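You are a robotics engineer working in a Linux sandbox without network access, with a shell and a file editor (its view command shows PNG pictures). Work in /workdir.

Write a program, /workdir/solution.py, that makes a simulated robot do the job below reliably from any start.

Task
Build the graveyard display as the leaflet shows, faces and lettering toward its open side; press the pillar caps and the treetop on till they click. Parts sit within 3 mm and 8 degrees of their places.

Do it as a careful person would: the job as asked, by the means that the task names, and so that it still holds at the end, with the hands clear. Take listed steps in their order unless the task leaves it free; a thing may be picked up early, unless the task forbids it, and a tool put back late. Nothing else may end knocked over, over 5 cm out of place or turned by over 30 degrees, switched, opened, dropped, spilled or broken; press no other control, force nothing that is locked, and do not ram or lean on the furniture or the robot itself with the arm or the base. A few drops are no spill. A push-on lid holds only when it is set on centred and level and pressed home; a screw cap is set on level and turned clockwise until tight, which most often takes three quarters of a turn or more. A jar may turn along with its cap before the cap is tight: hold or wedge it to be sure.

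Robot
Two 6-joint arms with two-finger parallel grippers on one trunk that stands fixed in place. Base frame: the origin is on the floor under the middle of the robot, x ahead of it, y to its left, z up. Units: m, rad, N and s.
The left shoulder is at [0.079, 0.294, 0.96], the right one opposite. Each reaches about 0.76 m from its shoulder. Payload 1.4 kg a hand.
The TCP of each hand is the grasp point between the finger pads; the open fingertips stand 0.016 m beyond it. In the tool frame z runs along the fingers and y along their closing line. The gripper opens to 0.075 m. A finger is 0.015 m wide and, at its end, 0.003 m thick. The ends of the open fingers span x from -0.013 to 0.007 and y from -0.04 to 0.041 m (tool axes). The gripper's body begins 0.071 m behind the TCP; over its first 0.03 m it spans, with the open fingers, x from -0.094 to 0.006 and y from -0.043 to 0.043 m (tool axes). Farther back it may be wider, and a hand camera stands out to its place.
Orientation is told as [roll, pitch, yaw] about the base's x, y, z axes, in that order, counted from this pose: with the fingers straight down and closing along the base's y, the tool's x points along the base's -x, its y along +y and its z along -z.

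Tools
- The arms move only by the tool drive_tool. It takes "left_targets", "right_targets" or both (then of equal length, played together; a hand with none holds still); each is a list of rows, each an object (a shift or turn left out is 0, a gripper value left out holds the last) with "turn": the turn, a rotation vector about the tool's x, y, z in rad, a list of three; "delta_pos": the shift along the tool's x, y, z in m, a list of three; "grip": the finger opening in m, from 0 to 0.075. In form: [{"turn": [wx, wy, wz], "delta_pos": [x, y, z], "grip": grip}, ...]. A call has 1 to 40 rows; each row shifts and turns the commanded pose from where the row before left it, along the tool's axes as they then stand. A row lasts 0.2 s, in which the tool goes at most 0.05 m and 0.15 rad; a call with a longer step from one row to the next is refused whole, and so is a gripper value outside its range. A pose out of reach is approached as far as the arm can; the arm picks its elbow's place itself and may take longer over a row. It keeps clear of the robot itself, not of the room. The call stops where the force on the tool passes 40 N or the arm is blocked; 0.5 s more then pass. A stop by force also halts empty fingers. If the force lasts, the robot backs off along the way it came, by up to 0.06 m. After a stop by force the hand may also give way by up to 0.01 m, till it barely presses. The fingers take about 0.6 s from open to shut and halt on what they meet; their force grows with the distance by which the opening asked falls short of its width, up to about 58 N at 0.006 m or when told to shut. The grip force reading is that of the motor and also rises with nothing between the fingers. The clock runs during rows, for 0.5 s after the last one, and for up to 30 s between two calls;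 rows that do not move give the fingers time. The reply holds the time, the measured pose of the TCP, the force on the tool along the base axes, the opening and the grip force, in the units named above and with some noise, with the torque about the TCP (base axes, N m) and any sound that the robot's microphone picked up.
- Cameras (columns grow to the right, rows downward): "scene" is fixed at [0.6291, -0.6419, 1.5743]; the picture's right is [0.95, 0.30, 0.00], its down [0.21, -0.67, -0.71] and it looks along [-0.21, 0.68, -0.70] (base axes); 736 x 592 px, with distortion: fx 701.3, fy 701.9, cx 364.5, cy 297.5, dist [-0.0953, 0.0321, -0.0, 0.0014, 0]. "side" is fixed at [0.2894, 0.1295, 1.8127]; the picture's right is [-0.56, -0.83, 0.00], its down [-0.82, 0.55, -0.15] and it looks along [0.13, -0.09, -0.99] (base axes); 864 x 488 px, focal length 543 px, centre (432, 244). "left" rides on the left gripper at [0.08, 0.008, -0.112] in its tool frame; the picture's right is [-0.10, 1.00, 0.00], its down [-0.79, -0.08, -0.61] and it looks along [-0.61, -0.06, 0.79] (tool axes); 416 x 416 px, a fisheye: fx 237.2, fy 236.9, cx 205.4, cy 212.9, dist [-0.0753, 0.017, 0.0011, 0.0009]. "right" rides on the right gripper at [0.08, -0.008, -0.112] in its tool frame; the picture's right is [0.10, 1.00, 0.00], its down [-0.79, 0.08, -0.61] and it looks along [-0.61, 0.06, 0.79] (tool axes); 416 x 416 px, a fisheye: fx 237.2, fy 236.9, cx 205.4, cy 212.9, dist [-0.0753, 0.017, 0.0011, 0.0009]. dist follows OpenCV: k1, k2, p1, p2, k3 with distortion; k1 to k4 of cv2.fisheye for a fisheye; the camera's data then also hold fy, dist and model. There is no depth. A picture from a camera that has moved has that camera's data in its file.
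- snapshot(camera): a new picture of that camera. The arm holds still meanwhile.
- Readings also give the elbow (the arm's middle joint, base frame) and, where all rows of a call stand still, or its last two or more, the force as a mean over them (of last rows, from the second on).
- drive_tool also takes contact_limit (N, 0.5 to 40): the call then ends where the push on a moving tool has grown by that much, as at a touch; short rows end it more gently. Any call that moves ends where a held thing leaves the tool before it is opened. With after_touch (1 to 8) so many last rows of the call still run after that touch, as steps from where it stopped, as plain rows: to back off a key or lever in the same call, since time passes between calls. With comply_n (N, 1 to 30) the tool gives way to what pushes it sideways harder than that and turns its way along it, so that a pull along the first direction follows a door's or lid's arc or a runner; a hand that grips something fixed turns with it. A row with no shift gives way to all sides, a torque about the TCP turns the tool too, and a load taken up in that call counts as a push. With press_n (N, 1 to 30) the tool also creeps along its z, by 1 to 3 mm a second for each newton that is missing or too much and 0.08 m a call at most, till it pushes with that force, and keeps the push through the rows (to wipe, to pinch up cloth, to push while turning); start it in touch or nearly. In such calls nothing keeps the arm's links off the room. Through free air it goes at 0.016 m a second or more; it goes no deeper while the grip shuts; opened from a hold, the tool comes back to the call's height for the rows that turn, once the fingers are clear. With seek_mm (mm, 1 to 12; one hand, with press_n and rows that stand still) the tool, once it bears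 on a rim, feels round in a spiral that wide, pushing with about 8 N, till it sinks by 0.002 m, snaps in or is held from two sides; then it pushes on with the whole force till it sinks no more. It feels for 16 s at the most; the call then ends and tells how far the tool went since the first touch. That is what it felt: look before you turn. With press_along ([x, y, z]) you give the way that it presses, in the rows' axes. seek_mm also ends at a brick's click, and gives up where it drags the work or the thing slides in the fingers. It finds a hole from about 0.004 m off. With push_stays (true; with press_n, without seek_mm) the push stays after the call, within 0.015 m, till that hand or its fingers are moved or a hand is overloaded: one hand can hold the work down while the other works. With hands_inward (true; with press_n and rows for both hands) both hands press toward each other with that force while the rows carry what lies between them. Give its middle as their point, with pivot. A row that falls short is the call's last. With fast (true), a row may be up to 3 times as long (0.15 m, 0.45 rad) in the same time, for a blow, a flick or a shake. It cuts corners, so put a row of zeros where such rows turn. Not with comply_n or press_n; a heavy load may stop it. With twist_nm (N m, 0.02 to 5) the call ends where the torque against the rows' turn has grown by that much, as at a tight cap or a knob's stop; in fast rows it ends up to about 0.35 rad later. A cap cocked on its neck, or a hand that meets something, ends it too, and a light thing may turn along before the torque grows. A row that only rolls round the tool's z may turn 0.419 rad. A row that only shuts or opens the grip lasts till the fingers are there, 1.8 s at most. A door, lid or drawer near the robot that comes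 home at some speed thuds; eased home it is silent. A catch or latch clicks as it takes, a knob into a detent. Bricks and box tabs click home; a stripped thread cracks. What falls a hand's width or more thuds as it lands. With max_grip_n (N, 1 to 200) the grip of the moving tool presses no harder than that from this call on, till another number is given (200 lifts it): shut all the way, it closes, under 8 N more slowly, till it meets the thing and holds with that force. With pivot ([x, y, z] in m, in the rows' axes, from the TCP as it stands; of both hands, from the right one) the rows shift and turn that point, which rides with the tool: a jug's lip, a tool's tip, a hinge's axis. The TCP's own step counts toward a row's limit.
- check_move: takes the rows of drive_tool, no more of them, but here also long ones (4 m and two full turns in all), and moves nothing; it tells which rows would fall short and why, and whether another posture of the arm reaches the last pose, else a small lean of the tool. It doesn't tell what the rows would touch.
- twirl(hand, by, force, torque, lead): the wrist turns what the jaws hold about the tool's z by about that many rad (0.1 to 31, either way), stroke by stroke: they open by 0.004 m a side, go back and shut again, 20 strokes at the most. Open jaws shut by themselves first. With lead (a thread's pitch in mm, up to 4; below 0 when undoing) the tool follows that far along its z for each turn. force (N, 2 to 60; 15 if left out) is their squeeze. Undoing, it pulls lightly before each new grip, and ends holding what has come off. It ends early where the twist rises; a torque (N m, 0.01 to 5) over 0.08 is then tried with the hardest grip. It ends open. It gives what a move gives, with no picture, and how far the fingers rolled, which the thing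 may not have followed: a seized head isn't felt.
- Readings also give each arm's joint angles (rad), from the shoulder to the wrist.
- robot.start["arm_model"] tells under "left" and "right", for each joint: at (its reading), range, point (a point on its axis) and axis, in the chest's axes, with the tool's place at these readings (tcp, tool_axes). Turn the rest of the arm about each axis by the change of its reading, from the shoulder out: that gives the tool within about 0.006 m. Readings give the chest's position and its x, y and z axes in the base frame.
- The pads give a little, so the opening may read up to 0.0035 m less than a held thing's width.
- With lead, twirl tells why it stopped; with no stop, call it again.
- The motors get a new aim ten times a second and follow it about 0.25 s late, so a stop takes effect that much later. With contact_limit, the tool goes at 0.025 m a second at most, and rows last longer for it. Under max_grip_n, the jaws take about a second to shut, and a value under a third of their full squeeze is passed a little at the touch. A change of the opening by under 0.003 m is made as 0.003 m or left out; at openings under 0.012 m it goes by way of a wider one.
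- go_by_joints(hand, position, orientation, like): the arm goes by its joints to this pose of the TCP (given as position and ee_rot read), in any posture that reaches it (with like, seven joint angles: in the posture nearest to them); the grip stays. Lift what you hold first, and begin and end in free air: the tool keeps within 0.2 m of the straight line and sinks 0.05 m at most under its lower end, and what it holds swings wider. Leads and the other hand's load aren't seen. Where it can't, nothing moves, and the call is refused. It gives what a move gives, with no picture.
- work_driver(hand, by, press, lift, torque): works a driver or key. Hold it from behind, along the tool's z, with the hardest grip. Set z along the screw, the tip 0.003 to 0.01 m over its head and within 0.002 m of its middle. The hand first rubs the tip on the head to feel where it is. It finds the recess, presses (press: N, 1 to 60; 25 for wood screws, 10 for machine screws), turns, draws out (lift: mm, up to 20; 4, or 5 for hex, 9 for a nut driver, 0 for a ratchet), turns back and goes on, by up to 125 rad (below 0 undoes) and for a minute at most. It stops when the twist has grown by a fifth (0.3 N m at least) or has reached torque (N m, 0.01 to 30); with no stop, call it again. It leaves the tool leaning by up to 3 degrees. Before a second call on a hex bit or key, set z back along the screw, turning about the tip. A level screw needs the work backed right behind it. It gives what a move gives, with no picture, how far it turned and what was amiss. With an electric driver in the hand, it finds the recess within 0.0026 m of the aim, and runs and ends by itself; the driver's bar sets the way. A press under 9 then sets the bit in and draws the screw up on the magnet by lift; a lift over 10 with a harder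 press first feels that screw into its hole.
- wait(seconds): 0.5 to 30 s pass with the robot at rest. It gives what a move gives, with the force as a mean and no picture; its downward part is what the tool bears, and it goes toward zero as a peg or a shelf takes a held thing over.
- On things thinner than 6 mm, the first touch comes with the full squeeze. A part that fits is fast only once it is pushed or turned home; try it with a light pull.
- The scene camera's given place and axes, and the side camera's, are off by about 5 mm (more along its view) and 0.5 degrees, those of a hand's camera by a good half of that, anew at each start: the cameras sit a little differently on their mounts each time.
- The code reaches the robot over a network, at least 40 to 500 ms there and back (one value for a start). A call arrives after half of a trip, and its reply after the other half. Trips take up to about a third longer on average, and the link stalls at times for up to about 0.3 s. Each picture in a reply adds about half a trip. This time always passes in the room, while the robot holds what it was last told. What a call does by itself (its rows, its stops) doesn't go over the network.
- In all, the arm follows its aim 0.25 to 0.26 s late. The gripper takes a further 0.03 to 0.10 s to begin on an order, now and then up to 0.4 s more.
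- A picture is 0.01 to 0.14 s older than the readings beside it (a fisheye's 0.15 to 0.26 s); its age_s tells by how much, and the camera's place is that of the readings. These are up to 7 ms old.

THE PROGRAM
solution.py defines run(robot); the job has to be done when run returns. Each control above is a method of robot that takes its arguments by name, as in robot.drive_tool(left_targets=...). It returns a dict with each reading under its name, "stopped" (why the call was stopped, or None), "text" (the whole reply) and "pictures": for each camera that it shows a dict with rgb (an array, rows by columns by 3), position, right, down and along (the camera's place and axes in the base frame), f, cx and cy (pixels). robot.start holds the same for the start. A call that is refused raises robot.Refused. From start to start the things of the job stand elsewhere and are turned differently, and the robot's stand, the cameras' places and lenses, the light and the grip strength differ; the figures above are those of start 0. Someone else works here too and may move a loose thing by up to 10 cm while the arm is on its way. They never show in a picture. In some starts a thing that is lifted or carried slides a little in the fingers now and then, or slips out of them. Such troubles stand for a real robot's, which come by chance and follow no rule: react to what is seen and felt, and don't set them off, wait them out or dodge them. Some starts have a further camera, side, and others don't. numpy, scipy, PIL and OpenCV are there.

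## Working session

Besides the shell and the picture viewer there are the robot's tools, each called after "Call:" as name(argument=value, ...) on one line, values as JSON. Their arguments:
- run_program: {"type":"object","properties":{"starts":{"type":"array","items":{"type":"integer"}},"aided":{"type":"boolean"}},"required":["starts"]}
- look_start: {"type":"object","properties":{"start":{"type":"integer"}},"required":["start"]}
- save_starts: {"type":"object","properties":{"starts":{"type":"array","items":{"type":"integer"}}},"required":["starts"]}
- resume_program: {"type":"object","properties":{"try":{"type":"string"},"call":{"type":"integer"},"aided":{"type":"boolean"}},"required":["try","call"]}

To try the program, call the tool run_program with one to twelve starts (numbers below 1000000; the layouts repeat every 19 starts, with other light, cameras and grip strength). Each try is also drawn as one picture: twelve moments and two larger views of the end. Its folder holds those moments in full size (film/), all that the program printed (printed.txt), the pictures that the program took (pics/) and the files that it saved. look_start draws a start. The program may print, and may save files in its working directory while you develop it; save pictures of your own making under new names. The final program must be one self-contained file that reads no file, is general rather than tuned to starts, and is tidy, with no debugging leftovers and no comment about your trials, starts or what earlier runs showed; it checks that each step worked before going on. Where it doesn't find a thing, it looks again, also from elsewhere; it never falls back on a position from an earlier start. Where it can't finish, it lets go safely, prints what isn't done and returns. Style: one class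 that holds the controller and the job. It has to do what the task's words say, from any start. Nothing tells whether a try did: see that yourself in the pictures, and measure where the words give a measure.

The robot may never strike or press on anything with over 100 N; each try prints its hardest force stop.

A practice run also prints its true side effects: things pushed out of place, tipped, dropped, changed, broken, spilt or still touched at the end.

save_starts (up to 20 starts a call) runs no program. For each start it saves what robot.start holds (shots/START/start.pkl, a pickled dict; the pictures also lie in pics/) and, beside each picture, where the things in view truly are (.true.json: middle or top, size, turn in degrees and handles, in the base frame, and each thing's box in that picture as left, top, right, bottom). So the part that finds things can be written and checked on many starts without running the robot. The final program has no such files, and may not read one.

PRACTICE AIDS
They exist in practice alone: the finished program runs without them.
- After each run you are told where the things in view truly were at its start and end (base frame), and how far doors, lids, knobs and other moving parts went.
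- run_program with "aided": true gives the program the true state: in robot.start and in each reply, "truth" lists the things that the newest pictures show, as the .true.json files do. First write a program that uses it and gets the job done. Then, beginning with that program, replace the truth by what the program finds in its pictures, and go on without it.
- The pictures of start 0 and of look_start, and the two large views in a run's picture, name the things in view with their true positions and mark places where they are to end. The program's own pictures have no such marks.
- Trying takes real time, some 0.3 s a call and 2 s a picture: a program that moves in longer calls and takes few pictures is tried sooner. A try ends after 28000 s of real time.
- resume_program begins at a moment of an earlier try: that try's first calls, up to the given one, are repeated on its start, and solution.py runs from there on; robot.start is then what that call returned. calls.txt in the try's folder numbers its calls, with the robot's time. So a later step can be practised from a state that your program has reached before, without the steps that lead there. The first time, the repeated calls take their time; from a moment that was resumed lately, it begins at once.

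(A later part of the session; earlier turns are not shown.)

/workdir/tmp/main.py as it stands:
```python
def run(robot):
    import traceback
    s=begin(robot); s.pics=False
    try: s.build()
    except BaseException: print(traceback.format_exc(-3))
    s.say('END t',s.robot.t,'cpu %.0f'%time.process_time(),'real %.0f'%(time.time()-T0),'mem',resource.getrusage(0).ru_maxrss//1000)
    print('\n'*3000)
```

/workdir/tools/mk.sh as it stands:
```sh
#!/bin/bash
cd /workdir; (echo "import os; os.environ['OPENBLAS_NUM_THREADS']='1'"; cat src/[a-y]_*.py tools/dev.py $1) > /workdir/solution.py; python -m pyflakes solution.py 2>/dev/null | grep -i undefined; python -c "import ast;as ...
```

```bash
cd /workdir; (timeout 550 python tools/dry.py 9 10 0 2 4 6 8 12 16 > tmp/d1.txt 2>&1 &) ; timeout 550 python tools/dry.py 14 15 1 3 5 7 11 13 17 18 > tmp/d2.txt 2>&1; sleep 5; cat tmp/d1.txt tmp/d2.txt | cut -c1-420
```

```text
gave up at front right pillar
fixed9 moves 17 drags 1 cpu 38 {'no way to move the pillar:pillar': 9} [('headstone', 5)]
The graveyard display is built.
fixed10 moves 23 drags 1 cpu 23 {} [('right fence', 5), ('treetop', 7)]
The graveyard display is built.
fixed0 moves 22 drags 1 cpu 18 {} [('doll', 5), ('treetop', 5)]
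The graveyard display is built.
fixed2 moves 25 drags 0 cpu 36 {} [('headstone', 15), ('headstone', 7), ('back right cap', 13), ('front right cap', 11), ('front right cap', 6), ('treetop', 9), ('treetop', 5)]
The graveyard display is built.
fixed4 moves 21 drags 1 cpu 18 {} [('mound', 5), ('treetop', 11), ('treetop', 5)]
The graveyard display is built.
fixed6 moves 25 drags 1 cpu 30 {} [('mound', 7), ('headstone', 8), ('ghost', 8), ('treetop', 9), ('treetop', 5)]
The graveyard display is built.
fixed8 moves 24 drags 1 cpu 24 {} [('treetop', 25), ('treetop', 5)]
The graveyard display is built.
fixed12 moves 23 drags 0 cpu 27 {} [('mound', 4), ('front right cap', 5), ('treetop', 10), ('treetop', 5)]
The graveyard display is built.
fixed16 moves 24 drags 1 cpu 22 {} [('front right cap', 7), ('treetop', 6)]
The graveyard display is built.
fixed14 moves 24 drags 1 cpu 27 {} [('yellow pumpkin', 4), ('mound', 6), ('right fence', 5), ('back right cap', 5), ('front right cap', 7), ('treetop', 5)]
The graveyard display is built.
fixed15 moves 23 drags 1 cpu 14 {} [('yellow pumpkin', 8), ('right fence', 4), ('front left cap', 9), ('front right cap', 5), ('treetop', 5)]
The graveyard display is built.
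fixed1 moves 20 drags 0 cpu 24 {} [('yellow pumpkin', 5), ('mound', 4), ('treetop', 6)]
The graveyard display is built.
fixed3 moves 22 drags 0 cpu 30 {} [('mound', 6), ('back right cap', 5), ('treetop', 6)]
The graveyard display is built.
fixed5 moves 26 drags 1 cpu 24 {} [('headstone', 5), ('doll', 6), ('back right cap', 4), ('treetop', 7)]
The graveyard display is built.
fixed7 moves 26 drags 1 cpu 41 {} [('cross', 6), ('trunk', 11), ('left fence', 4), ('right fence', 5), ('back right cap', 5), ('treetop', 12), ('treetop', 5)]
The graveyard display is built.
fixed11 moves 24 drags 1 cpu 19 {} [('mound', 6), ('treetop', 6)]
The graveyard display is built.
fixed13 moves 23 drags 0 cpu 36 {} [('mound', 6), ('front right cap', 5), ('treetop', 12), ('treetop', 5)]
The graveyard display is built.
fixed17 moves 25 drags 1 cpu 26 {} [('ghost', 5), ('front right cap', 7), ('treetop', 9), ('treetop', 5)]
The graveyard display is built.
fixed18 moves 22 drags 1 cpu 19 {} [('treetop', 5)]
```

```bash
cd /workdir; tools/mk.sh tmp/main.py
```

```text
(no output)
```

Call:
run_program(starts=[10,14,15,16,0,3,4,12], aided=true)

```text
start 10: the program ran to its end; ended at 1863 s after 783 calls; force stops 0; side effects: none; picture: runs/044_start10/film.png
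truly, at the start (base frame, m): display plinth middle [0.645, 0.046, 0.753], turned -95.0 degrees; stone pillar middle [0.464, 0.19, 0.772], turned 2.0 degrees; stone pillar middle [0.523, 0.325, 0.772], turned 10.0 degrees; stone pillar middle [0.55, 0.267, 0.772], turned 120.0 degrees; stone pillar middle [0.525, 0.167, 0.772], turned -103.0 degrees; fence panel middle [0.685, 0.255, 0.766], turned -90.0 degrees; fence panel middle [0.647, 0.255, 0.766], turned -90.0 degrees; fence panel middle [0.609, 0.255, 0.766], turned -90.0 degrees; headstone middle [0.413, 0.189, 0.767], turned -87.0 degrees; stone cross middle [0.65, -0.141, 0.773], turned -90.0 degrees; tree trunk middle [0.65, -0.195, 0.78], turned -90.0 degrees; moss mound middle [0.472, 0.119, 0.753], turned 68.0 degrees; orange model pumpkin middle [0.528, -0.189, 0.755], turned -29.0 degrees; yellow model pumpkin middle [0.529, -0.086, 0.752], turned -163.0 degrees; model ghost middle [0.528, -0.136, 0.76], turned 107.0 degrees; tiny doll middle [0.71, -0.094, 0.762], turned -59.0 degrees
truly, at the end (base frame, m): display plinth middle [0.485, 0.051, 0.753], turned -92.0 degrees; stone pillar middle [0.556, 0.117, 0.776], turned -2.0 degrees; stone pillar middle [0.42, 0.121, 0.776], turned 178.0 degrees; stone pillar middle [0.415, -0.015, 0.776], turned -2.0 degrees; stone pillar middle [0.552, -0.019, 0.776], turned -92.0 degrees; fence panel middle [0.483, -0.017, 0.778], turned -1.0 degrees; fence panel middle [0.488, 0.119, 0.778], turned -1.0 degrees; fence panel middle [0.553, 0.049, 0.778], turned -92.0 degrees; headstone middle [0.523, 0.046, 0.771], turned -91.0 degrees; stone cross middle [0.522, 0.008, 0.773], turned -92.0 degrees; tree trunk middle [0.523, 0.086, 0.779], turned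 -71.0 degrees; moss mound middle [0.489, 0.047, 0.757], turned 88.0 degrees; orange model pumpkin middle [0.478, 0.01, 0.771], turned 12.0 degrees; yellow model pumpkin middle [0.445, 0.089, 0.768], turned -134.0 degrees; model ghost middle [0.485, 0.09, 0.776], turned -89.0 degrees; tiny doll middle [0.437, 0.047, 0.778], turned -91.0 degrees

start 14: the program ran to its end; ended at 1411 s after 649 calls; force stops 0; side effects: none; picture: runs/044_start14/film.png
truly, at the start (base frame, m): display plinth middle [0.628, 0.05, 0.753], turned -85.0 degrees; stone pillar middle [0.47, 0.09, 0.772], turned -4.0 degrees; stone pillar middle [0.518, 0.202, 0.772], turned 145.0 degrees; stone pillar middle [0.473, 0.355, 0.772], turned -124.0 degrees; stone pillar middle [0.475, -0.022, 0.772], turned -178.0 degrees; fence panel middle [0.685, 0.255, 0.766], turned -90.0 degrees; fence panel middle [0.647, 0.255, 0.766], turned -90.0 degrees; fence panel middle [0.609, 0.255, 0.766], turned -90.0 degrees; headstone middle [0.491, -0.072, 0.767], turned -62.0 degrees; stone cross middle [0.65, -0.141, 0.773], turned -90.0 degrees; tree trunk middle [0.65, -0.195, 0.78], turned -90.0 degrees; moss mound middle [0.44, -0.18, 0.753], turned -103.0 degrees; orange model pumpkin middle [0.589, -0.103, 0.755], turned 155.0 degrees; yellow model pumpkin middle [0.431, -0.014, 0.752], turned -44.0 degrees; model ghost middle [0.506, 0.252, 0.76], turned 99.0 degrees; tiny doll middle [0.445, -0.126, 0.762], turned -110.0 degrees
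truly, at the end (base frame, m): display plinth middle [0.483, 0.087, 0.753], turned -84.0 degrees; stone pillar middle [0.543, 0.161, 0.776], turned 6.0 degrees; stone pillar middle [0.408, 0.147, 0.776], turned 96.0 degrees; stone pillar middle [0.557, 0.026, 0.776], turned -84.0 degrees; stone pillar middle [0.422, 0.012, 0.776], turned -174.0 degrees; fence panel middle [0.49, 0.019, 0.778], turned 5.0 degrees; fence panel middle [0.475, 0.154, 0.778], turned 6.0 degrees; fence panel middle [0.55, 0.092, 0.778], turned -84.0 degrees; headstone middle [0.521, 0.086, 0.771], turned -84.0 degrees; stone cross middle [0.525, 0.049, 0.773], turned -85.0 degrees; tree trunk middle [0.515, 0.126, 0.779], turned -61.0 degrees; moss mound middle [0.487, 0.083, 0.757], turned -84.0 degrees; orange model pumpkin middle [0.481, 0.046, 0.771], turned 167.0 degrees; yellow model pumpkin middle [0.438, 0.119, 0.768], turned -38.0 degrees; model ghost middle [0.477, 0.124, 0.776], turned -85.0 degrees; tiny doll middle [0.435, 0.076, 0.778], turned -84.0 degrees

start 15: the program ran to its end; ended at 1358 s after 595 calls; force stops 0; side effects: none; picture: runs/044_start15/film.png
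truly, at the start (base frame, m): display plinth middle [0.605, -0.022, 0.753], turned 82.0 degrees; stone pillar middle [0.531, 0.159, 0.772], turned 28.0 degrees; stone pillar middle [0.485, 0.028, 0.772], turned -173.0 degrees; stone pillar middle [0.484, 0.118, 0.772], turned -16.0 degrees; stone pillar middle [0.458, 0.188, 0.772], turned -152.0 degrees; fence panel middle [0.685, 0.155, 0.766], turned -90.0 degrees; fence panel middle [0.647, 0.155, 0.766], turned -90.0 degrees; fence panel middle [0.609, 0.155, 0.766], turned -90.0 degrees; headstone middle [0.443, -0.177, 0.767], turned 121.0 degrees; stone cross middle [0.65, -0.241, 0.773], turned -90.0 degrees; tree trunk middle [0.65, -0.295, 0.78], turned -90.0 degrees; moss mound middle [0.554, -0.244, 0.753], turned 33.0 degrees; orange model pumpkin middle [0.461, -0.039, 0.755], turned -43.0 degrees; yellow model pumpkin middle [0.694, -0.209, 0.752], turned 82.0 degrees; model ghost middle [0.448, -0.104, 0.76], turned -173.0 degrees; tiny doll middle [0.46, -0.274, 0.762], turned -44.0 degrees
truly, at the end (base frame, m): display plinth middle [0.495, -0.001, 0.753], turned 82.0 degrees; stone pillar middle [0.571, 0.058, 0.776], turned -8.0 degrees; stone pillar middle [0.553, -0.077, 0.776], turned 172.0 degrees; stone pillar middle [0.436, 0.076, 0.776], turned -8.0 degrees; stone pillar middle [0.418, -0.059, 0.776], turned 172.0 degrees; fence panel middle [0.504, 0.067, 0.778], turned -8.0 degrees; fence panel middle [0.485, -0.068, 0.778], turned -8.0 degrees; fence panel middle [0.427, 0.01, 0.778], turned -98.0 degrees; headstone middle [0.457, 0.009, 0.771], turned 82.0 degrees; stone cross middle [0.463, 0.047, 0.773], turned -98.0 degrees; tree trunk middle [0.454, -0.031, 0.779],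 turned -41.0 degrees; moss mound middle [0.491, 0.004, 0.757], turned 82.0 degrees; orange model pumpkin middle [0.506, 0.039, 0.771], turned -14.0 degrees; yellow model pumpkin middle [0.531, -0.042, 0.768], turned 77.0 degrees; model ghost middle [0.492, -0.038, 0.776], turned 85.0 degrees; tiny doll middle [0.544, -0.001, 0.778], turned 81.0 degrees

start 16: the program ran to its end; ended at 1276 s after 644 calls; force stops 0; side effects: none; picture: runs/044_start16/film.png
truly, at the start (base frame, m): display plinth middle [0.546, 0.081, 0.753], turned -92.0 degrees; stone pillar middle [0.662, 0.352, 0.772], turned 143.0 degrees; stone pillar middle [0.357, 0.262, 0.772], turned -5.0 degrees; stone pillar middle [0.418, 0.228, 0.772], turned 111.0 degrees; stone pillar middle [0.448, 0.307, 0.772], turned 26.0 degrees; fence panel middle [0.585, 0.255, 0.766], turned -90.0 degrees; fence panel middle [0.547, 0.255, 0.766], turned -90.0 degrees; fence panel middle [0.509, 0.255, 0.766], turned -90.0 degrees; headstone middle [0.481, -0.067, 0.767], turned 153.0 degrees; stone cross middle [0.55, -0.141, 0.773], turned -90.0 degrees; tree trunk middle [0.55, -0.195, 0.78], turned -90.0 degrees; moss mound middle [0.363, 0.001, 0.753], turned 126.0 degrees; orange model pumpkin middle [0.439, -0.196, 0.755], turned -5.0 degrees; yellow model pumpkin middle [0.613, -0.16, 0.752], turned 120.0 degrees; model ghost middle [0.471, -0.113, 0.76], turned -153.0 degrees; tiny doll middle [0.368, -0.14, 0.762], turned -112.0 degrees
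truly, at the end (base frame, m): display plinth middle [0.41, 0.098, 0.753], turned -91.0 degrees; stone pillar middle [0.34, 0.031, 0.776], turned -1.0 degrees; stone pillar middle [0.48, 0.164, 0.776], turned -1.0 degrees; stone pillar middle [0.477, 0.028, 0.776], turned 89.0 degrees; stone pillar middle [0.343, 0.167, 0.776], turned -1.0 degrees; fence panel middle [0.408, 0.03, 0.778], turned -2.0 degrees; fence panel middle [0.412, 0.165, 0.778], turned -1.0 degrees; fence panel middle [0.478, 0.096, 0.778], turned -91.0 degrees; headstone middle [0.448, 0.093, 0.771], turned -91.0 degrees; stone cross middle [0.447, 0.055, 0.773], turned -91.0 degrees; tree trunk middle [0.447, 0.133, 0.779], turned -43.0 degrees; moss mound middle [0.414, 0.094, 0.757], turned 89.0 degrees; orange model pumpkin middle [0.403, 0.056, 0.771], turned 51.0 degrees; yellow model pumpkin middle [0.369, 0.135, 0.768], turned 159.0 degrees; model ghost middle [0.409, 0.136, 0.776], turned -87.0 degrees; tiny doll middle [0.361, 0.093, 0.778], turned -91.0 degrees

start 0: the program ran to its end; ended at 1158 s after 572 calls; force stops 0; side effects: none; picture: runs/044_start0/film.png
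truly, at the start (base frame, m): display plinth middle [0.567, 0.063, 0.753], turned -90.0 degrees; stone pillar middle [0.355, 0.227, 0.772], turned 8.0 degrees; stone pillar middle [0.445, 0.305, 0.772], turned 159.0 degrees; stone pillar middle [0.509, 0.186, 0.772], turned 110.0 degrees; stone pillar middle [0.401, 0.273, 0.772], turned 6.0 degrees; fence panel middle [0.635, 0.255, 0.766], turned -90.0 degrees; fence panel middle [0.597, 0.255, 0.766], turned -90.0 degrees; fence panel middle [0.559, 0.255, 0.766], turned -90.0 degrees; headstone middle [0.524, -0.148, 0.767], turned -7.0 degrees; stone cross middle [0.6, -0.141, 0.773], turned -90.0 degrees; tree trunk middle [0.6, -0.195, 0.78], turned -90.0 degrees; moss mound middle [0.517, -0.09, 0.753], turned -38.0 degrees; orange model pumpkin middle [0.456, -0.201, 0.755], turned -29.0 degrees; yellow model pumpkin middle [0.404, 0.213, 0.752], turned -120.0 degrees; model ghost middle [0.388, -0.084, 0.76], turned -57.0 degrees; tiny doll middle [0.715, -0.146, 0.762], turned -45.0 degrees
truly, at the end (base frame, m): display plinth middle [0.443, 0.031, 0.753], turned -87.0 degrees; stone pillar middle [0.372, 0.095, 0.776], turned 3.0 degrees; stone pillar middle [0.515, -0.034, 0.776], turned -177.0 degrees; stone pillar middle [0.379, -0.041, 0.776], turned 3.0 degrees; stone pillar middle [0.508, 0.102, 0.776], turned 3.0 degrees; fence panel middle [0.446, -0.038, 0.778], turned 3.0 degrees; fence panel middle [0.44, 0.099, 0.778], turned 3.0 degrees; fence panel middle [0.512, 0.034, 0.778], turned -87.0 degrees; headstone middle [0.482, 0.028, 0.771], turned -88.0 degrees; stone cross middle [0.484, -0.009, 0.773], turned -87.0 degrees; tree trunk middle [0.478, 0.069, 0.779], turned -57.0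 degrees; moss mound middle [0.447, 0.027, 0.757], turned 93.0 degrees; orange model pumpkin middle [0.439, -0.011, 0.771], turned 16.0 degrees; yellow model pumpkin middle [0.4, 0.065, 0.768], turned 179.0 degrees; model ghost middle [0.439, 0.069, 0.776], turned -88.0 degrees; tiny doll middle [0.395, 0.022, 0.778], turned -87.0 degrees

start 3: the program ran to its end; ended at 1603 s after 747 calls; force stops 0; side effects: yard cap on the floor; yard pillar on the floor; picture: runs/044_start3/film.png
truly, at the start (base frame, m): display plinth middle [0.494, 0.046, 0.753], turned -89.0 degrees; stone pillar middle [0.405, 0.186, 0.772], turned -5.0 degrees; stone pillar middle [0.285, 0.21, 0.772], turned -171.0 degrees; stone pillar middle [0.321, 0.288, 0.772], turned -166.0 degrees; stone pillar middle [0.267, 0.292, 0.772], turned 152.0 degrees; fence panel middle [0.535, 0.255, 0.766], turned -90.0 degrees; fence panel middle [0.497, 0.255, 0.766], turned -90.0 degrees; fence panel middle [0.459, 0.255, 0.766], turned -90.0 degrees; headstone middle [0.425, -0.131, 0.767], turned 92.0 degrees; stone cross middle [0.5, -0.141, 0.773], turned -90.0 degrees; tree trunk middle [0.5, -0.195, 0.78], turned -90.0 degrees; moss mound middle [0.274, -0.113, 0.753], turned -52.0 degrees; orange model pumpkin middle [0.325, -0.113, 0.755], turned -89.0 degrees; yellow model pumpkin middle [0.403, -0.198, 0.752], turned -156.0 degrees; model ghost middle [0.368, -0.076, 0.76], turned -90.0 degrees; tiny doll middle [0.572, -0.122, 0.762], turned -49.0 degrees
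truly, at the end (base frame, m): display plinth middle [0.502, 0.041, 0.753], turned -93.0 degrees; stone pillar middle [0.514, 0.147, 0.758], turned -77.0 degrees; stone pillar middle [0.566, -0.031, 0.776], turned 87.0 degrees; stone pillar middle [0.449, 0.535, 0.01], turned -104.0 degrees; stone pillar middle [0.43, -0.023, 0.776], turned 87.0 degrees; fence panel middle [0.497, -0.027, 0.778], turned -3.0 degrees; fence panel middle [0.465, 0.262, 0.756], turned -88.0 degrees; fence panel middle [0.587, 0.044, 0.757], turned -91.0 degrees; headstone middle [0.539, 0.035, 0.771], turned -93.0 degrees; stone cross middle [0.537, -0.003, 0.773], turned -93.0 degrees; tree trunk middle [0.54, 0.074, 0.779], turned -76.0 degrees; moss mound middle [0.505, 0.036, 0.757], turned 87.0 degrees; orange model pumpkin middle [0.493, 0.0, 0.771], turned 100.0 degrees; yellow model pumpkin middle [0.461, 0.08, 0.768], turned -67.0 degrees; model ghost middle [0.475, 0.06, 0.766], turned -33.0 degrees; tiny doll middle [0.453, 0.037, 0.778], turned -95.0 degrees

start 4: the program ran to its end; ended at 1237 s after 602 calls; force stops 0; side effects: none; picture: runs/044_start4/film.png
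truly, at the start (base frame, m): display plinth middle [0.52, 0.167, 0.753], turned -92.0 degrees; stone pillar middle [0.385, 0.191, 0.772], turned 154.0 degrees; stone pillar middle [0.327, 0.304, 0.772], turned -155.0 degrees; stone pillar middle [0.44, 0.357, 0.772], turned -11.0 degrees; stone pillar middle [0.617, 0.284, 0.772], turned -142.0 degrees; fence panel middle [0.585, 0.355, 0.766], turned -90.0 degrees; fence panel middle [0.547, 0.355, 0.766], turned -90.0 degrees; fence panel middle [0.509, 0.355, 0.766], turned -90.0 degrees; headstone middle [0.495, 0.009, 0.767], turned 91.0 degrees; stone cross middle [0.55, -0.041, 0.773], turned -90.0 degrees; tree trunk middle [0.55, -0.095, 0.78], turned -90.0 degrees; moss mound middle [0.433, -0.12, 0.753], turned -119.0 degrees; orange model pumpkin middle [0.369, -0.081, 0.755], turned 141.0 degrees; yellow model pumpkin middle [0.345, -0.002, 0.752], turned -145.0 degrees; model ghost middle [0.351, 0.15, 0.76], turned -175.0 degrees; tiny doll middle [0.591, 0.04, 0.762], turned -76.0 degrees
truly, at the end (base frame, m): display plinth middle [0.478, 0.191, 0.753], turned -92.0 degrees; stone pillar middle [0.412, 0.261, 0.776], turned -3.0 degrees; stone pillar middle [0.549, 0.255, 0.776], turned -92.0 degrees; stone pillar middle [0.543, 0.12, 0.776], turned -2.0 degrees; stone pillar middle [0.407, 0.126, 0.776], turned 177.0 degrees; fence panel middle [0.475, 0.122, 0.778], turned 177.0 degrees; fence panel middle [0.48, 0.258, 0.778], turned 177.0 degrees; fence panel middle [0.546, 0.187, 0.778], turned 87.0 degrees; headstone middle [0.516, 0.185, 0.771], turned -92.0 degrees; stone cross middle [0.514, 0.147, 0.773], turned -92.0 degrees; tree trunk middle [0.515, 0.225, 0.779], turned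 -62.0 degrees; moss mound middle [0.482, 0.186, 0.757], turned -92.0 degrees; orange model pumpkin middle [0.47, 0.149, 0.771], turned 163.0 degrees; yellow model pumpkin middle [0.437, 0.228, 0.768], turned 55.0 degrees; model ghost middle [0.477, 0.229, 0.776], turned -93.0 degrees; tiny doll middle [0.429, 0.186, 0.778], turned -92.0 degrees

start 12: the program ran to its end; ended at 1364 s after 659 calls; force stops 0; side effects: none; picture: runs/044_start12/film.png
truly, at the start (base frame, m): display plinth middle [0.452, 0.124, 0.753], turned -89.0 degrees; stone pillar middle [0.404, 0.416, 0.772], turned 75.0 degrees; stone pillar middle [0.309, 0.263, 0.772], turned -4.0 degrees; stone pillar middle [0.606, 0.354, 0.772], turned -170.0 degrees; stone pillar middle [0.35, 0.243, 0.772], turned 163.0 degrees; fence panel middle [0.535, 0.305, 0.766], turned -90.0 degrees; fence panel middle [0.497, 0.305, 0.766], turned -90.0 degrees; fence panel middle [0.459, 0.305, 0.766], turned -90.0 degrees; headstone middle [0.521, -0.247, 0.767], turned 119.0 degrees; stone cross middle [0.5, -0.091, 0.773], turned -90.0 degrees; tree trunk middle [0.5, -0.145, 0.78], turned -90.0 degrees; moss mound middle [0.573, 0.123, 0.753], turned -12.0 degrees; orange model pumpkin middle [0.377, -0.045, 0.755], turned 12.0 degrees; yellow model pumpkin middle [0.571, 0.043, 0.752], turned -152.0 degrees; model ghost middle [0.304, -0.001, 0.76], turned -12.0 degrees; tiny doll middle [0.314, 0.182, 0.762], turned -76.0 degrees
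truly, at the end (base frame, m): display plinth middle [0.451, 0.123, 0.753], turned -89.0 degrees; stone pillar middle [0.518, 0.192, 0.776], turned 91.0 degrees; stone pillar middle [0.52, 0.056, 0.776], turned 90.0 degrees; stone pillar middle [0.384, 0.055, 0.776], turned -179.0 degrees; stone pillar middle [0.383, 0.19, 0.776], turned 91.0 degrees; fence panel middle [0.452, 0.055, 0.778], turned -179.0 degrees; fence panel middle [0.451, 0.191, 0.778], turned -179.0 degrees; fence panel middle [0.519, 0.123, 0.778], turned 91.0 degrees; headstone middle [0.489, 0.119, 0.771], turned -90.0 degrees; stone cross middle [0.49, 0.082, 0.773], turned -89.0 degrees; tree trunk middle [0.487, 0.16, 0.779], turned -57.0 degrees; moss mound middle [0.455, 0.12, 0.757], turned -89.0 degrees; orange model pumpkin middle [0.446, 0.082, 0.771], turned -147.0 degrees; yellow model pumpkin middle [0.409, 0.158, 0.768], turned -128.0 degrees; model ghost middle [0.448, 0.161, 0.776], turned -91.0 degrees; tiny doll middle [0.403, 0.116, 0.778], turned -90.0 degrees
```

```bash
cd /workdir; cp -r src tmp/src_044; for d in runs/044_start*; do echo "== $d"; grep -E "TROUBLE|GAP|END|built|Not done|BUG|  ! " $d/printed.txt | grep -v "heard: snap'\]" | cut -c1-170; done
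```

```text
== runs/044_start0
The graveyard display is built.
572 END t 1158.4 cpu 88 real 1206 mem 250
== runs/044_start10
23 GAP trunk [652.5 -197.0 744.0] -580/672
23 GAP fence [611.7 255.2 744.0] -128/179
136 GAP pillar [523.6 314.7 740.0] -935/1165
476 TROUBLE the pillar is not where it was
The graveyard display is built.
783 END t 1862.3 cpu 117 real 1786 mem 251
== runs/044_start12
125 TROUBLE there is no room for the hand
378 TROUBLE the pillar does not go in
The graveyard display is built.
659 END t 1363.7 cpu 117 real 1448 mem 248
== runs/044_start14
229 GAP cap [469.9 209.7 740.0] -894/1001
592 TROUBLE the plinth is not where it was
596 TROUBLE no clear route
The graveyard display is built.
649 END t 1410.6 cpu 115 real 1484 mem 247
== runs/044_start15
The graveyard display is built.
595 END t 1357.3 cpu 97 real 1389 mem 250
== runs/044_start16
568   ! stopped in row 6 (left hand): the held thing left the tool; the commanded pose is now the measured one ['stopped in row 6 (left hand): the held thing left the too
568 TROUBLE the cap has slipped out of the fingers
The graveyard display is built.
644 END t 1275.6 cpu 108 real 1382 mem 251
== runs/044_start3
534 TROUBLE no clear route
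583   ! stopped in row 8 (left hand): the held thing left the tool; the commanded pose is now the measured one ['stopped in row 8 (left hand): the held thing left the too
599   ! stopped in row 5 (left hand): the arm was blocked (hand on something outside); the commanded pose is now the measured one ['stopped in row 5 (left hand): the arm 
602 TROUBLE the treetop is not on yet
605 GAP ghost [490.2 81.1 756.0] -475/710
615   ! stopped in row 5 (left hand): the arm was blocked (hand on something outside); the commanded pose is now the measured one ['stopped in row 5 (left hand): the arm 
618 TROUBLE the treetop is not on yet
651   ! None ['heard: thud, thud']
696 TROUBLE the fence does not go in
739 TROUBLE the fence is not held as it should be
742 TROUBLE there is no room for the hand
743 TROUBLE no way to move the fence
743 TROUBLE no way to move the fence
743 TROUBLE no way to move the fence
743 TROUBLE no way to move the fence
743 TROUBLE no way to move the fence
743 TROUBLE no way to move the fence
743 TROUBLE no way to move the fence
743 TROUBLE no way to move the fence
743 TROUBLE no way to move the fence
743 TROUBLE no way to move the fence
743 TROUBLE no way to move the fence
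743 TROUBLE no way to move the fence
743 TROUBLE no way to move the fence
743 TROUBLE no way to move the fence
743 TROUBLE no way to move the fence
743 TROUBLE no way to move the fence
743 TROUBLE no way to move the fence
743 TROUBLE no way to move the fence
743 TROUBLE no way to move the fence
743 TROUBLE no way to move the fence
743 TROUBLE no way to move the fence
743 TROUBLE no way to move the fence
743 TROUBLE no way to move the fence
743 TROUBLE no way to move the fence
743 TROUBLE no way to move the fence
Not done: ghost, left fence, treetop.
747 END t 1603.4 cpu 133 real 1665 mem 248
== runs/044_start4
286 TROUBLE there is no room for the hand
595 TROUBLE no way to move the treetop
596 TROUBLE no way to move the treetop
596 TROUBLE no way to move the treetop
596 TROUBLE no way to move the treetop
596 TROUBLE no way to move the treetop
596 TROUBLE no way to move the treetop
596 TROUBLE no way to move the treetop
596 TROUBLE no way to move the treetop
596 TROUBLE no way to move the treetop
596 TROUBLE no way to move the treetop
596 TROUBLE no way to move the treetop
596 TROUBLE no way to move the treetop
596 TROUBLE no way to move the treetop
596 TROUBLE no way to move the treetop
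596 TROUBLE no way to move the treetop
596 TROUBLE no way to move the treetop
596 TROUBLE no way to move the treetop
596 TROUBLE no way to move the treetop
596 TROUBLE no way to move the treetop
596 TROUBLE no way to move the treetop
596 TROUBLE no way to move the treetop
596 TROUBLE no way to move the treetop
596 TROUBLE no way to move the treetop
596 TROUBLE no way to move the treetop
596 TROUBLE no way to move the treetop
596 TROUBLE no way to move the treetop
596 TROUBLE no way to move the treetop
596 TROUBLE no way to move the treetop
596 TROUBLE no way to move the treetop
596 TROUBLE no way to move the treetop
Not done: treetop.
602 END t 1237.3 cpu 105 real 1252 mem 249
```

View /workdir/runs/044_start0/film.png

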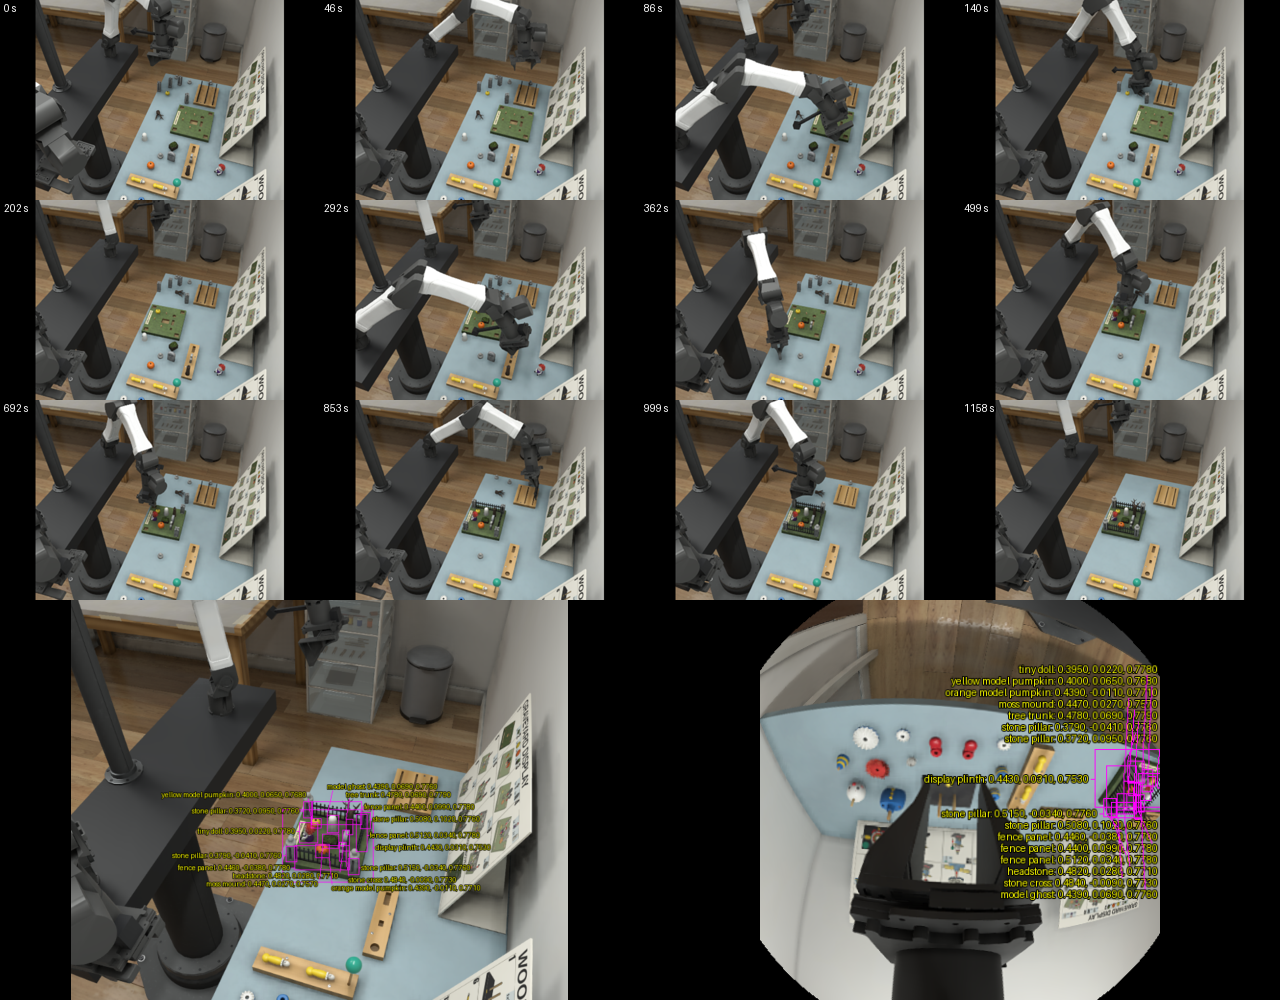

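```bash
cd /workdir; cat tools/lines.sh; tools/lines.sh 044_start3 520 660 150
```

```text
#!/bin/bash
# lines.sh RUN from to
awk -v a=$2 -v b=$3 'NF>1 && $1+0>=a && $1+0<=b' /workdir/runs/$1/printed.txt | sed 's/  */ /g' | cut -c1-${4:-130}
520 press 6 [-1.4 1.0 -3.9] [-0.9 -0.1 3.4] None 0
521 press 10 [-1.0 1.2 -5.5] [-1.2 0.3 8.9] None 0
522 press 14 [-1.0 0.6 -6.3] [-1.9 0.5 12.5] None 0
523 ! None ['heard: snap']
523 press 18 [-0.8 0.6 -8.1] [-1.6 0.8 15.5] None 1
527 plinth q0.24 s2.5 b0.47 
527 cap q0.06 s1.3 b0.24 
527 PLACED front left cap [0.0 0.0 0.1 0.4 0.2 0.1] True
527 PLAN t1138 cpu82 front right cap [581.9 331.7] left cost 2.2 to front right cap tilts 10 10 w23 z7 lean False
529 cap q0.04 s0.8 b0.89 
531 landed [0.8 0.3 0.5 -0.2 0.1 0.1] [-3.4 0.2 0.4]
532 grip 21.4 of 23.4, 50.8 N
534 cap q0.22 s2.2 b1.00 held [1.6 0.0 17.6]
534 TROUBLE no clear route
535 lag [11.0 0.0 12.5 3.3 -49.3 -2.4] s94
535 PLAN t1158 cpu87 front right cap [566.2 330.3] left cost 0.8 to front right cap tilts 5 10 w22 z6 lean False
537 cap q0.08 s0.9 b1.00 held [0.3 0.0 17.1]
537 plinth q0.24 s2.2 b0.40 
537 pillar q0.08 s0.8 b0.63 err[-0.0 -1.4 0.2]
539 hover [-1.3 0.2 6.9] aside [0.0 0.0] F -0.38
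540 cap q0.08 s0.8 b1.00 held [0.1 0.0 17.0]
540 plinth q0.25 s2.7 b0.40 
540 pillar q0.09 s1.3 b0.70 err[-0.2 -1.4 0.2]
542 hover [0.9 0.1 0.5] aside [0.0 0.0] F 0.7
543 try [0.0 -0.5 -5.1] aside [0.0 0.0] F 4.4
544 press 6 [-0.1 0.5 -0.9] [-0.8 0.7 5.1] None 0
545 press 10 [-0.4 0.6 -1.9] [-0.8 0.7 8.3] None 0
546 press 14 [-0.9 0.3 -3.1] [0.4 -0.2 13.8] None 0
547 press 18 [-0.8 0.5 -4.2] [-0.9 1.0 17.1] None 0
548 ! None ['heard: snap']
548 press 22 [-1.5 0.5 -6.3] [-0.5 0.3 21.0] None 1
552 plinth q0.23 s2.3 b0.44 
552 cap q0.05 s1.6 b0.71 
552 PLACED front right cap [0.6 -0.2 0.2 -0.0 0.2 -0.1] True
552 PLAN t1190 cpu92 treetop [323.7 98.2] left cost 6.3 to treetop tilts 51 34 w17 z6 lean False
554 treetop q0.39 s0.9 b0.91 
556 landed [-3.4 1.2 -0.5 -0.0 0.5 -0.2] [-0.6 0.4 1.1]
559 landed [-0.0 -0.2 -0.3 0.2 0.2 -0.1] [-0.4 -0.6 0.7]
560 grip 15.9 of 17.0, 51.6 N
562 treetop q0.44 s1.0 b1.00 held [-2.7 -0.0 18.0]
564 treetop q0.18 s1.1 b1.00 held [-2.3 -0.1 17.5]
564 plinth q0.19 s3.1 b0.44 
564 trunk q0.25 s0.1 b0.56 err[0.7 0.7 0.0]
566 hover [-2.3 0.5 7.0] aside [0.0 0.0] F 0.38
567 treetop q0.17 s0.6 b1.00 held [-2.0 -0.1 17.1]
567 plinth q0.18 s3.0 b0.45 
567 trunk q0.22 s0.0 b0.65 err[0.7 0.7 0.0]
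569 hover [1.5 0.4 1.0] aside [0.0 0.0] F 0.7
570 try [3.6 0.2 0.3] aside [0.0 0.0] F 2.2
573 hover [0.1 0.2 0.3] aside [0.0 0.0] F -0.1
574 try [0.1 0.2 -6.3] aside [0.0 0.0] F 0.1
576 treetop q0.17 s0.5 b1.00 held [-2.5 -0.1 17.8]
576 down [0.5 -1.0 1.7] aside [0.0 0.0] F 2.21
579 plinth q0.19 s1.3 b0.49 
579 treetop q0.17 s2.7 b0.53 
579 PLACED treetop [-0.7 0.8 1.8 3.1 -0.6 44.8] True
579 fork left 0.50
581 plinth q0.31 s2.1 b0.43 
581 treetop q0.52 s2.5 b0.52 
583 ! stopped in row 8 (left hand): the held thing left the tool; the commanded pose is now the measured one ['stopped in row 8 (left hand): the held 
583 landed [-1.3 3.0 -0.8 0.9 0.4 0.1] [-1.4 0.6 0.0]
586 landed [-1.6 -0.4 -2.5 0.2 0.5 -0.1] [-0.7 0.6 -0.7]
589 landed [-1.1 -0.5 -4.4 0.3 0.5 0.1] [1.4 0.0 -0.2]
592 landed [0.9 -0.7 3.6 -0.0 0.3 -0.2] [0.3 0.0 1.6]
593 press 6 [-11.4 5.7 -17.2] [-0.4 0.3 0.3] None 0
594 press 10 [-15.3 8.0 -42.9] [-2.4 2.3 2.4] None 0
595 press 14 [-10.9 5.8 -51.6] [-3.7 2.7 13.7] None 0
596 press 18 [-10.9 5.3 -53.2] [-4.7 3.0 20.5] None 0
597 press 22 [-10.2 5.4 -54.5] [-6.3 3.4 25.3] None 0
598 press 26 [-9.5 5.0 -55.6] [-5.8 3.4 29.3] None 0
599 ! stopped in row 5 (left hand): the arm was blocked (hand on something outside); the commanded pose is now the measured one ['stopped in row 5 (le
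599 press 30 [-16.4 9.3 -45.9] [-6.8 4.5 32.3] stopped in row 5 (left hand): the arm was blocked (hand on something outside); the commanded pose is no
602 plinth q0.42 s3.3 b0.38 
602 treetop q0.37 s1.2 b0.69 
602 PLACED treetop [-0.3 1.0 1.6 -1.3 0.2 43.6] False
602 TROUBLE the treetop is not on yet
603 fork left 1.40
605 plinth q0.44 s1.5 b0.41 
605 treetop q0.48 s2.5 b0.34 
605 GAP ghost [490.2 81.1 756.0] -475/710
607 landed [0.1 0.6 2.4 -0.3 -0.2 -0.2] [-2.4 0.6 -0.8]
609 landed [0.4 0.2 -1.6 -0.4 -0.3 0.0] [-2.9 1.2 -0.3]
610 press 6 [-14.1 7.8 -22.0] [2.1 -0.8 0.3] None 0
611 press 10 [-13.6 6.6 -36.8] [-4.5 2.7 6.0] None 0
612 press 14 [-13.0 6.3 -38.8] [-7.3 3.7 14.2] None 0
613 press 18 [5.9 -2.9 -24.3] [-5.4 3.3 23.5] None 0
614 press 22 [-8.7 4.3 -39.7] [-2.4 1.8 19.6] None 0
615 ! stopped in row 5 (left hand): the arm was blocked (hand on something outside); the commanded pose is now the measured one ['stopped in row 5 (le
615 press 26 [-5.4 2.3 -48.0] [-6.7 3.6 30.1] stopped in row 5 (left hand): the arm was blocked (hand on something outside); the commanded pose is now
618 plinth q0.42 s4.8 b0.35 
618 treetop q0.51 s2.8 b0.56 
618 PLACED treetop [0.6 0.7 2.9 0.5 2.8 45.0] False
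618 TROUBLE the treetop is not on yet
620 plinth q0.39 s2.2 b0.41 
620 opinion yellow pumpkin q0.28 s0.7 b0.87 [0.3 -0.3 nan 1.2 -1.0 nan]
620 opinion orange pumpkin q0.43 s1.3 b0.73 [nan 0.1 0.8 0.0 -2.7 nan]
620 opinion mound q0.29 s1.1 b0.43 [0.1 0.1 nan -0.1 -2.4 -2.6]
620 opinion cross q0.20 s0.4 b0.25 [-0.3 0.3 -0.1 -0.2 -0.3 0.1]
620 opinion headstone q0.18 s0.9 b0.48 [-0.7 nan 0.6 0.2 -0.2 1.9]
620 opinion doll q0.49 s0.7 b0.38 [nan 0.4 nan 0.5 -1.0 1.0]
620 opinion trunk q0.24 s3.8 b0.64 [1.4 nan nan 6.3 -1.1 nan]
620 opinion pillar q0.20 s3.4 b0.24 [0.8 nan nan 0.2 1.4 -10.9]
620 opinion pillar q0.14 s1.2 b0.48 [nan -0.2 -2.2 -0.7 -0.3 -1.2]
620 opinion fence q0.55 s2.7 b0.24 [-0.8 -2.1 -0.2 -3.9 2.6 2.9]
620 opinion fence q0.31 s4.3 b0.31 [-2.7 nan nan -7.1 4.0 -1.3]
620 opinion fence q0.46 s3.3 b0.68 [-2.7 -1.9 0.2 -2.3 4.1 -2.7]
620 opinion cap q0.17 s1.2 b0.19 [-0.2 nan 1.6 2.2 0.5 nan]
620 opinion cap q0.19 s1.3 b0.21 [nan nan 0.3 1.9 2.4 nan]
620 opinion cap q0.09 s1.5 b0.54 [-0.1 0.4 nan 3.6 -0.5 nan]
620 opinion cap q0.08 s1.1 b0.77 [nan 0.2 1.1 -0.3 -1.6 nan]
623 plinth q0.29 s1.6 b0.36 
623 rack q0.09 s0.9 b0.71 
623 stand q0.07 s2.0 b0.88 
623 opinion orange pumpkin q0.34 s1.1 b0.83 [-0.7 0.0 nan 0.2 2.2 nan]
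623 opinion mound q0.14 s1.2 b0.46 [nan -0.2 nan -1.8 -1.8 -0.3]
623 opinion cross q0.09 s0.4 b0.57 [-0.6 0.2 0.3 0.2 0.9 0.6]
623 opinion headstone q0.08 s1.4 b0.57 [nan 0.7 1.5 1.6 0.4 -0.2]
623 opinion doll q0.49 s1.2 b0.39 [nan -0.0 nan 0.9 0.2 -5.1]
623 opinion ghost q0.81 s5.5 b-0.08 [nan -4.4 0.9 -0.4 -0.8 8.7]
623 opinion trunk q0.23 s3.3 b0.68 [nan -0.3 1.6 4.9 5.5 nan]
623 opinion pillar q0.09 s1.5 b0.34 [0.1 nan nan 0.4 -0.3 -0.8]
623 opinion pillar q0.12 s2.2 b0.69 [nan 0.6 -1.9 0.1 -2.5 -3.9]
623 opinion fence q0.26 s0.7 b0.38 [0.5 -0.1 -0.9 -0.9 -0.4 -0.2]
623 opinion fence q0.24 s4.1 b0.67 [2.4 -0.2 -1.4 -1.0 -8.7 1.6]
623 opinion fence q0.21 s1.6 b0.53 [1.0 0.2 nan 1.2 -3.1 0.4]
623 opinion cap q0.06 s0.4 b0.14 [0.2 nan -0.3 -0.2 0.5 nan]
623 opinion cap q0.10 s0.6 b0.65 [nan -0.1 0.6 0.1 nan nan]
623 opinion cap q0.08 s2.0 b0.78 [-0.5 -0.2 nan -1.0 4.9 nan]
625 plinth q0.30 s1.7 b0.41 
625 rack q0.19 s0.9 b0.72 
625 stand q0.08 s1.1 b0.85 
625 opinion yellow pumpkin q0.85 s3.1 b0.40 [nan -1.4 2.3 nan nan nan]
625 opinion orange pumpkin q0.34 s1.1 b0.81 [-0.4 -0.0 nan -1.9 1.7 nan]
625 opinion mound q0.14 s2.1 b0.59 [nan nan nan -4.9 -1.0 5.7]
625 opinion cross q0.11 s0.8 b0.51 [nan nan nan -0.9 0.4 -1.3]
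625 opinion headstone q0.09 s1.1 b0.54 [nan nan nan -1.0 0.6 -0.3]
625 opinion doll q0.32 s0.7 b0.41 [nan 0.0 0.2 0.8 0.4 -2.5]
625 opinion trunk q0.21 s2.5 b0.40 [nan nan nan 1.3 3.9 nan]
625 opinion pillar q0.10 s1.4 b0.69 [nan -0.1 1.5 0.8 1.9 0.3]
625 opinion pillar q0.35 s3.0 b0.62 [nan 0.5 -3.4 -0.7 -1.2 -6.4]
625 opinion fence q0.15 s2.5 b0.37 [nan -1.1 nan -0.9 -4.9 -0.6]
625 opinion fence q0.30 s3.9 b0.71 [2.1 -0.1 -1.6 1.4 -8.5 -1.6]
625 opinion fence q0.15 s1.5 b0.53 [0.9 -0.8 nan -0.9 -1.9 -0.5]
625 opinion cap q0.11 s3.2 b0.63 [nan -0.1 2.3 -4.9 nan nan]
625 opinion cap q0.06 s1.3 b0.46 [-0.2 -0.2 nan 0.9 3.3 nan]
625 opinion cap q0.09 s0.9 b0.83 [nan -0.0 0.6 -1.2 nan nan]
625 opinion cap q0.06 s0.8 b0.73 [0.0 nan 0.2 -1.9 0.7 nan]
625 opinion treetop q0.79 s4.2 b0.23 [nan 1.7 -7.4 -6.0 1.4 -4.5]
627 plinth q0.29 s1.8 b0.38 
627 rack q0.16 s1.7 b0.69 
627 stand q0.05 s0.4 b0.85 
627 opinion orange pumpkin q0.35 s1.1 b0.80 [-0.5 -0.1 nan -1.4 2.0 nan]
627 opinion mound q0.13 s1.6 b0.57 [nan nan nan -2.3 -2.4 3.0]
627 opinion cross q0.12 s0.8 b0.55 [nan nan nan -1.0 0.4 0.6]
627 opinion headstone q0.07 s1.0 b0.61 [nan nan nan -0.6 0.8 -0.3]
627 opinion doll q0.33 s0.8 b0.44 [nan 0.0 0.4 0.6 0.9 -3.1]
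627 opinion trunk q0.18 s1.7 b0.54 [nan -0.7 nan 1.6 1.0 nan]
627 opinion pillar q0.13 s2.3 b0.64 [nan -0.6 2.0 0.7 2.8 2.0]
627 opinion pillar q0.28 s1.8 b0.65 [nan 0.0 -2.2 -0.6 -0.8 -4.8]
627 opinion fence q0.16 s0.9 b0.27 [nan -0.4 nan -0.4 2.0 0.4]
627 opinion fence q0.31 s4.0 b0.71 [nan -0.1 -1.6 1.0 -8.8 -1.3]
627 opinion fence q0.14 s1.7 b0.59 [1.2 -0.7 nan -0.7 -2.2 -0.3]
627 opinion cap q0.10 s1.3 b0.47 [nan -0.0 1.1 -2.6 nan nan]
627 opinion cap q0.05 s2.3 b0.47 [-0.3 -0.0 nan 1.4 5.8 nan]
627 opinion cap q0.07 s0.8 b0.82 [nan 0.1 0.7 -0.6 nan nan]
627 opinion cap q0.05 s1.5 b0.89 [0.0 -0.3 0.5 -3.3 1.8 nan]
627 PLACED treetop [0.6 1.5 -0.8 -2.0 4.6 42.7] True 1 4
627 PLACED front right cap [0.6 -0.3 0.6 -0.2 1.6 -0.1] True 4 4
627 PLACED front left cap [0.1 0.1 0.7 0.3 0.1 0.1] True 4 4
627 PLACED back right cap [0.4 0.5 0.3 1.1 2.4 0.1] True 4 4
627 PLACED back left cap [0.1 0.3 1.4 -1.2 -1.0 -0.2] True 3 3
627 PLACED right fence [1.4 -0.7 0.1 -1.0 -2.0 0.1] True 4 4
627 PLACED left fence [1.0 0.1 -1.5 -0.4 -8.5 -1.2] False 4 4
627 PLACED back fence [0.1 -0.1 -0.2 -1.2 -0.3 -0.3] True 4 4
627 PLACED front right pillar [0.2 -0.3 -1.1 -0.0 0.0 -0.7] True 1 1
627 PLACED front left pillar [0.2 0.4 -1.9 -1.0 -0.8 -5.4] True 3 3
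627 PLACED back right pillar [0.7 0.4 0.3 0.1 -0.5 0.2] True 1 1
627 PLACED back left pillar [0.7 -0.3 1.7 1.1 1.0 -0.6] True 3 3
627 PLACED trunk [0.1 0.2 0.3 0.3 0.2 -0.2] True 4 4
627 PLACED ghost [0.3 -2.3 0.5 -1.0 0.3 4.7] True 1 4
627 PLACED doll [-0.0 0.2 0.1 0.8 0.9 -3.3] True 4 4
627 PLACED headstone [-0.4 0.4 0.5 -0.1 1.5 -0.2] True 4 4
627 PLACED cross [-0.4 0.8 0.8 0.4 1.0 0.6] True 4 4
627 PLACED mound [0.2 -0.3 -0.5 -2.3 -1.5 -0.5] True 4 4
627 PLACED orange pumpkin [-0.8 -0.1 0.4 -1.6 3.0 -0.1] True 4 4
627 PLACED yellow pumpkin [-0.1 -0.2 1.3 -1.2 -0.3 -0.1] True 2 3
629 plinth q0.24 s1.4 b0.38 
629 rack q0.12 s1.6 b0.64 
629 stand q0.05 s1.2 b0.80 
631 plinth q0.31 s1.4 b0.34 
631 rack q0.10 s1.4 b0.87 
634 plinth q0.28 s2.4 b0.41 
634 rack q0.11 s2.6 b0.77 
634 FOUND treetop [528.8 95.4 764.3] up [-0.1 -1.0 0.1] yaw 116 [1808.2 2813.9 2627.2] 
634 FOUND ghost [476.7 81.0 767.7] up [-1.0 0.0 0.0] yaw -125 [2133.1 2856.5 2695.4] err[0.9 0.4 1.7]
634 PLAN t1387 cpu125 aside fence [494.2 109.5] left cost 2.4 to slot 1 tilts 13 10 w4 z39 lean False
637 plinth q0.36 s1.8 b0.38 
637 fence q0.32 s3.8 b0.32 err[0.9 2.2 -1.7]
639 landed [1.9 -1.1 1.0 -0.1 -0.6 -0.1] [-2.1 1.0 0.6]
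642 landed [2.4 -1.2 1.4 -0.1 -0.7 -0.1] [0.1 0.1 0.1]
645 landed [0.4 -0.5 3.1 -0.3 -0.9 0.1] [-1.3 0.5 -0.1]
646 grip 3.0 of 4.0, 51.3 N
648 fence q0.32 s3.3 b1.00 err[19.2 -2.2 0.2] held [7.9 -0.0 49.2]
650 fence q0.52 s2.9 b1.00 err[0.0 -12.8 4.1] held [11.1 -1.3 46.4]
650 rack q0.24 s2.0 b0.51 
651 ! None ['heard: thud, thud']
652 hover [-0.8 -0.2 11.4] aside [0.0 0.0] F 1.51
653 fence q0.47 s4.2 b1.00 err[-0.7 -11.6 3.9] held [12.1 -0.9 45.6]
653 rack q0.18 s1.9 b0.60 
655 hover [1.6 1.6 11.4] aside [0.0 0.0] F 6.1
657 hover [1.8 2.0 10.6] aside [0.0 0.0] F 6.7
659 hover [2.1 2.2 10.7] aside [0.0 0.0] F 5.7
```

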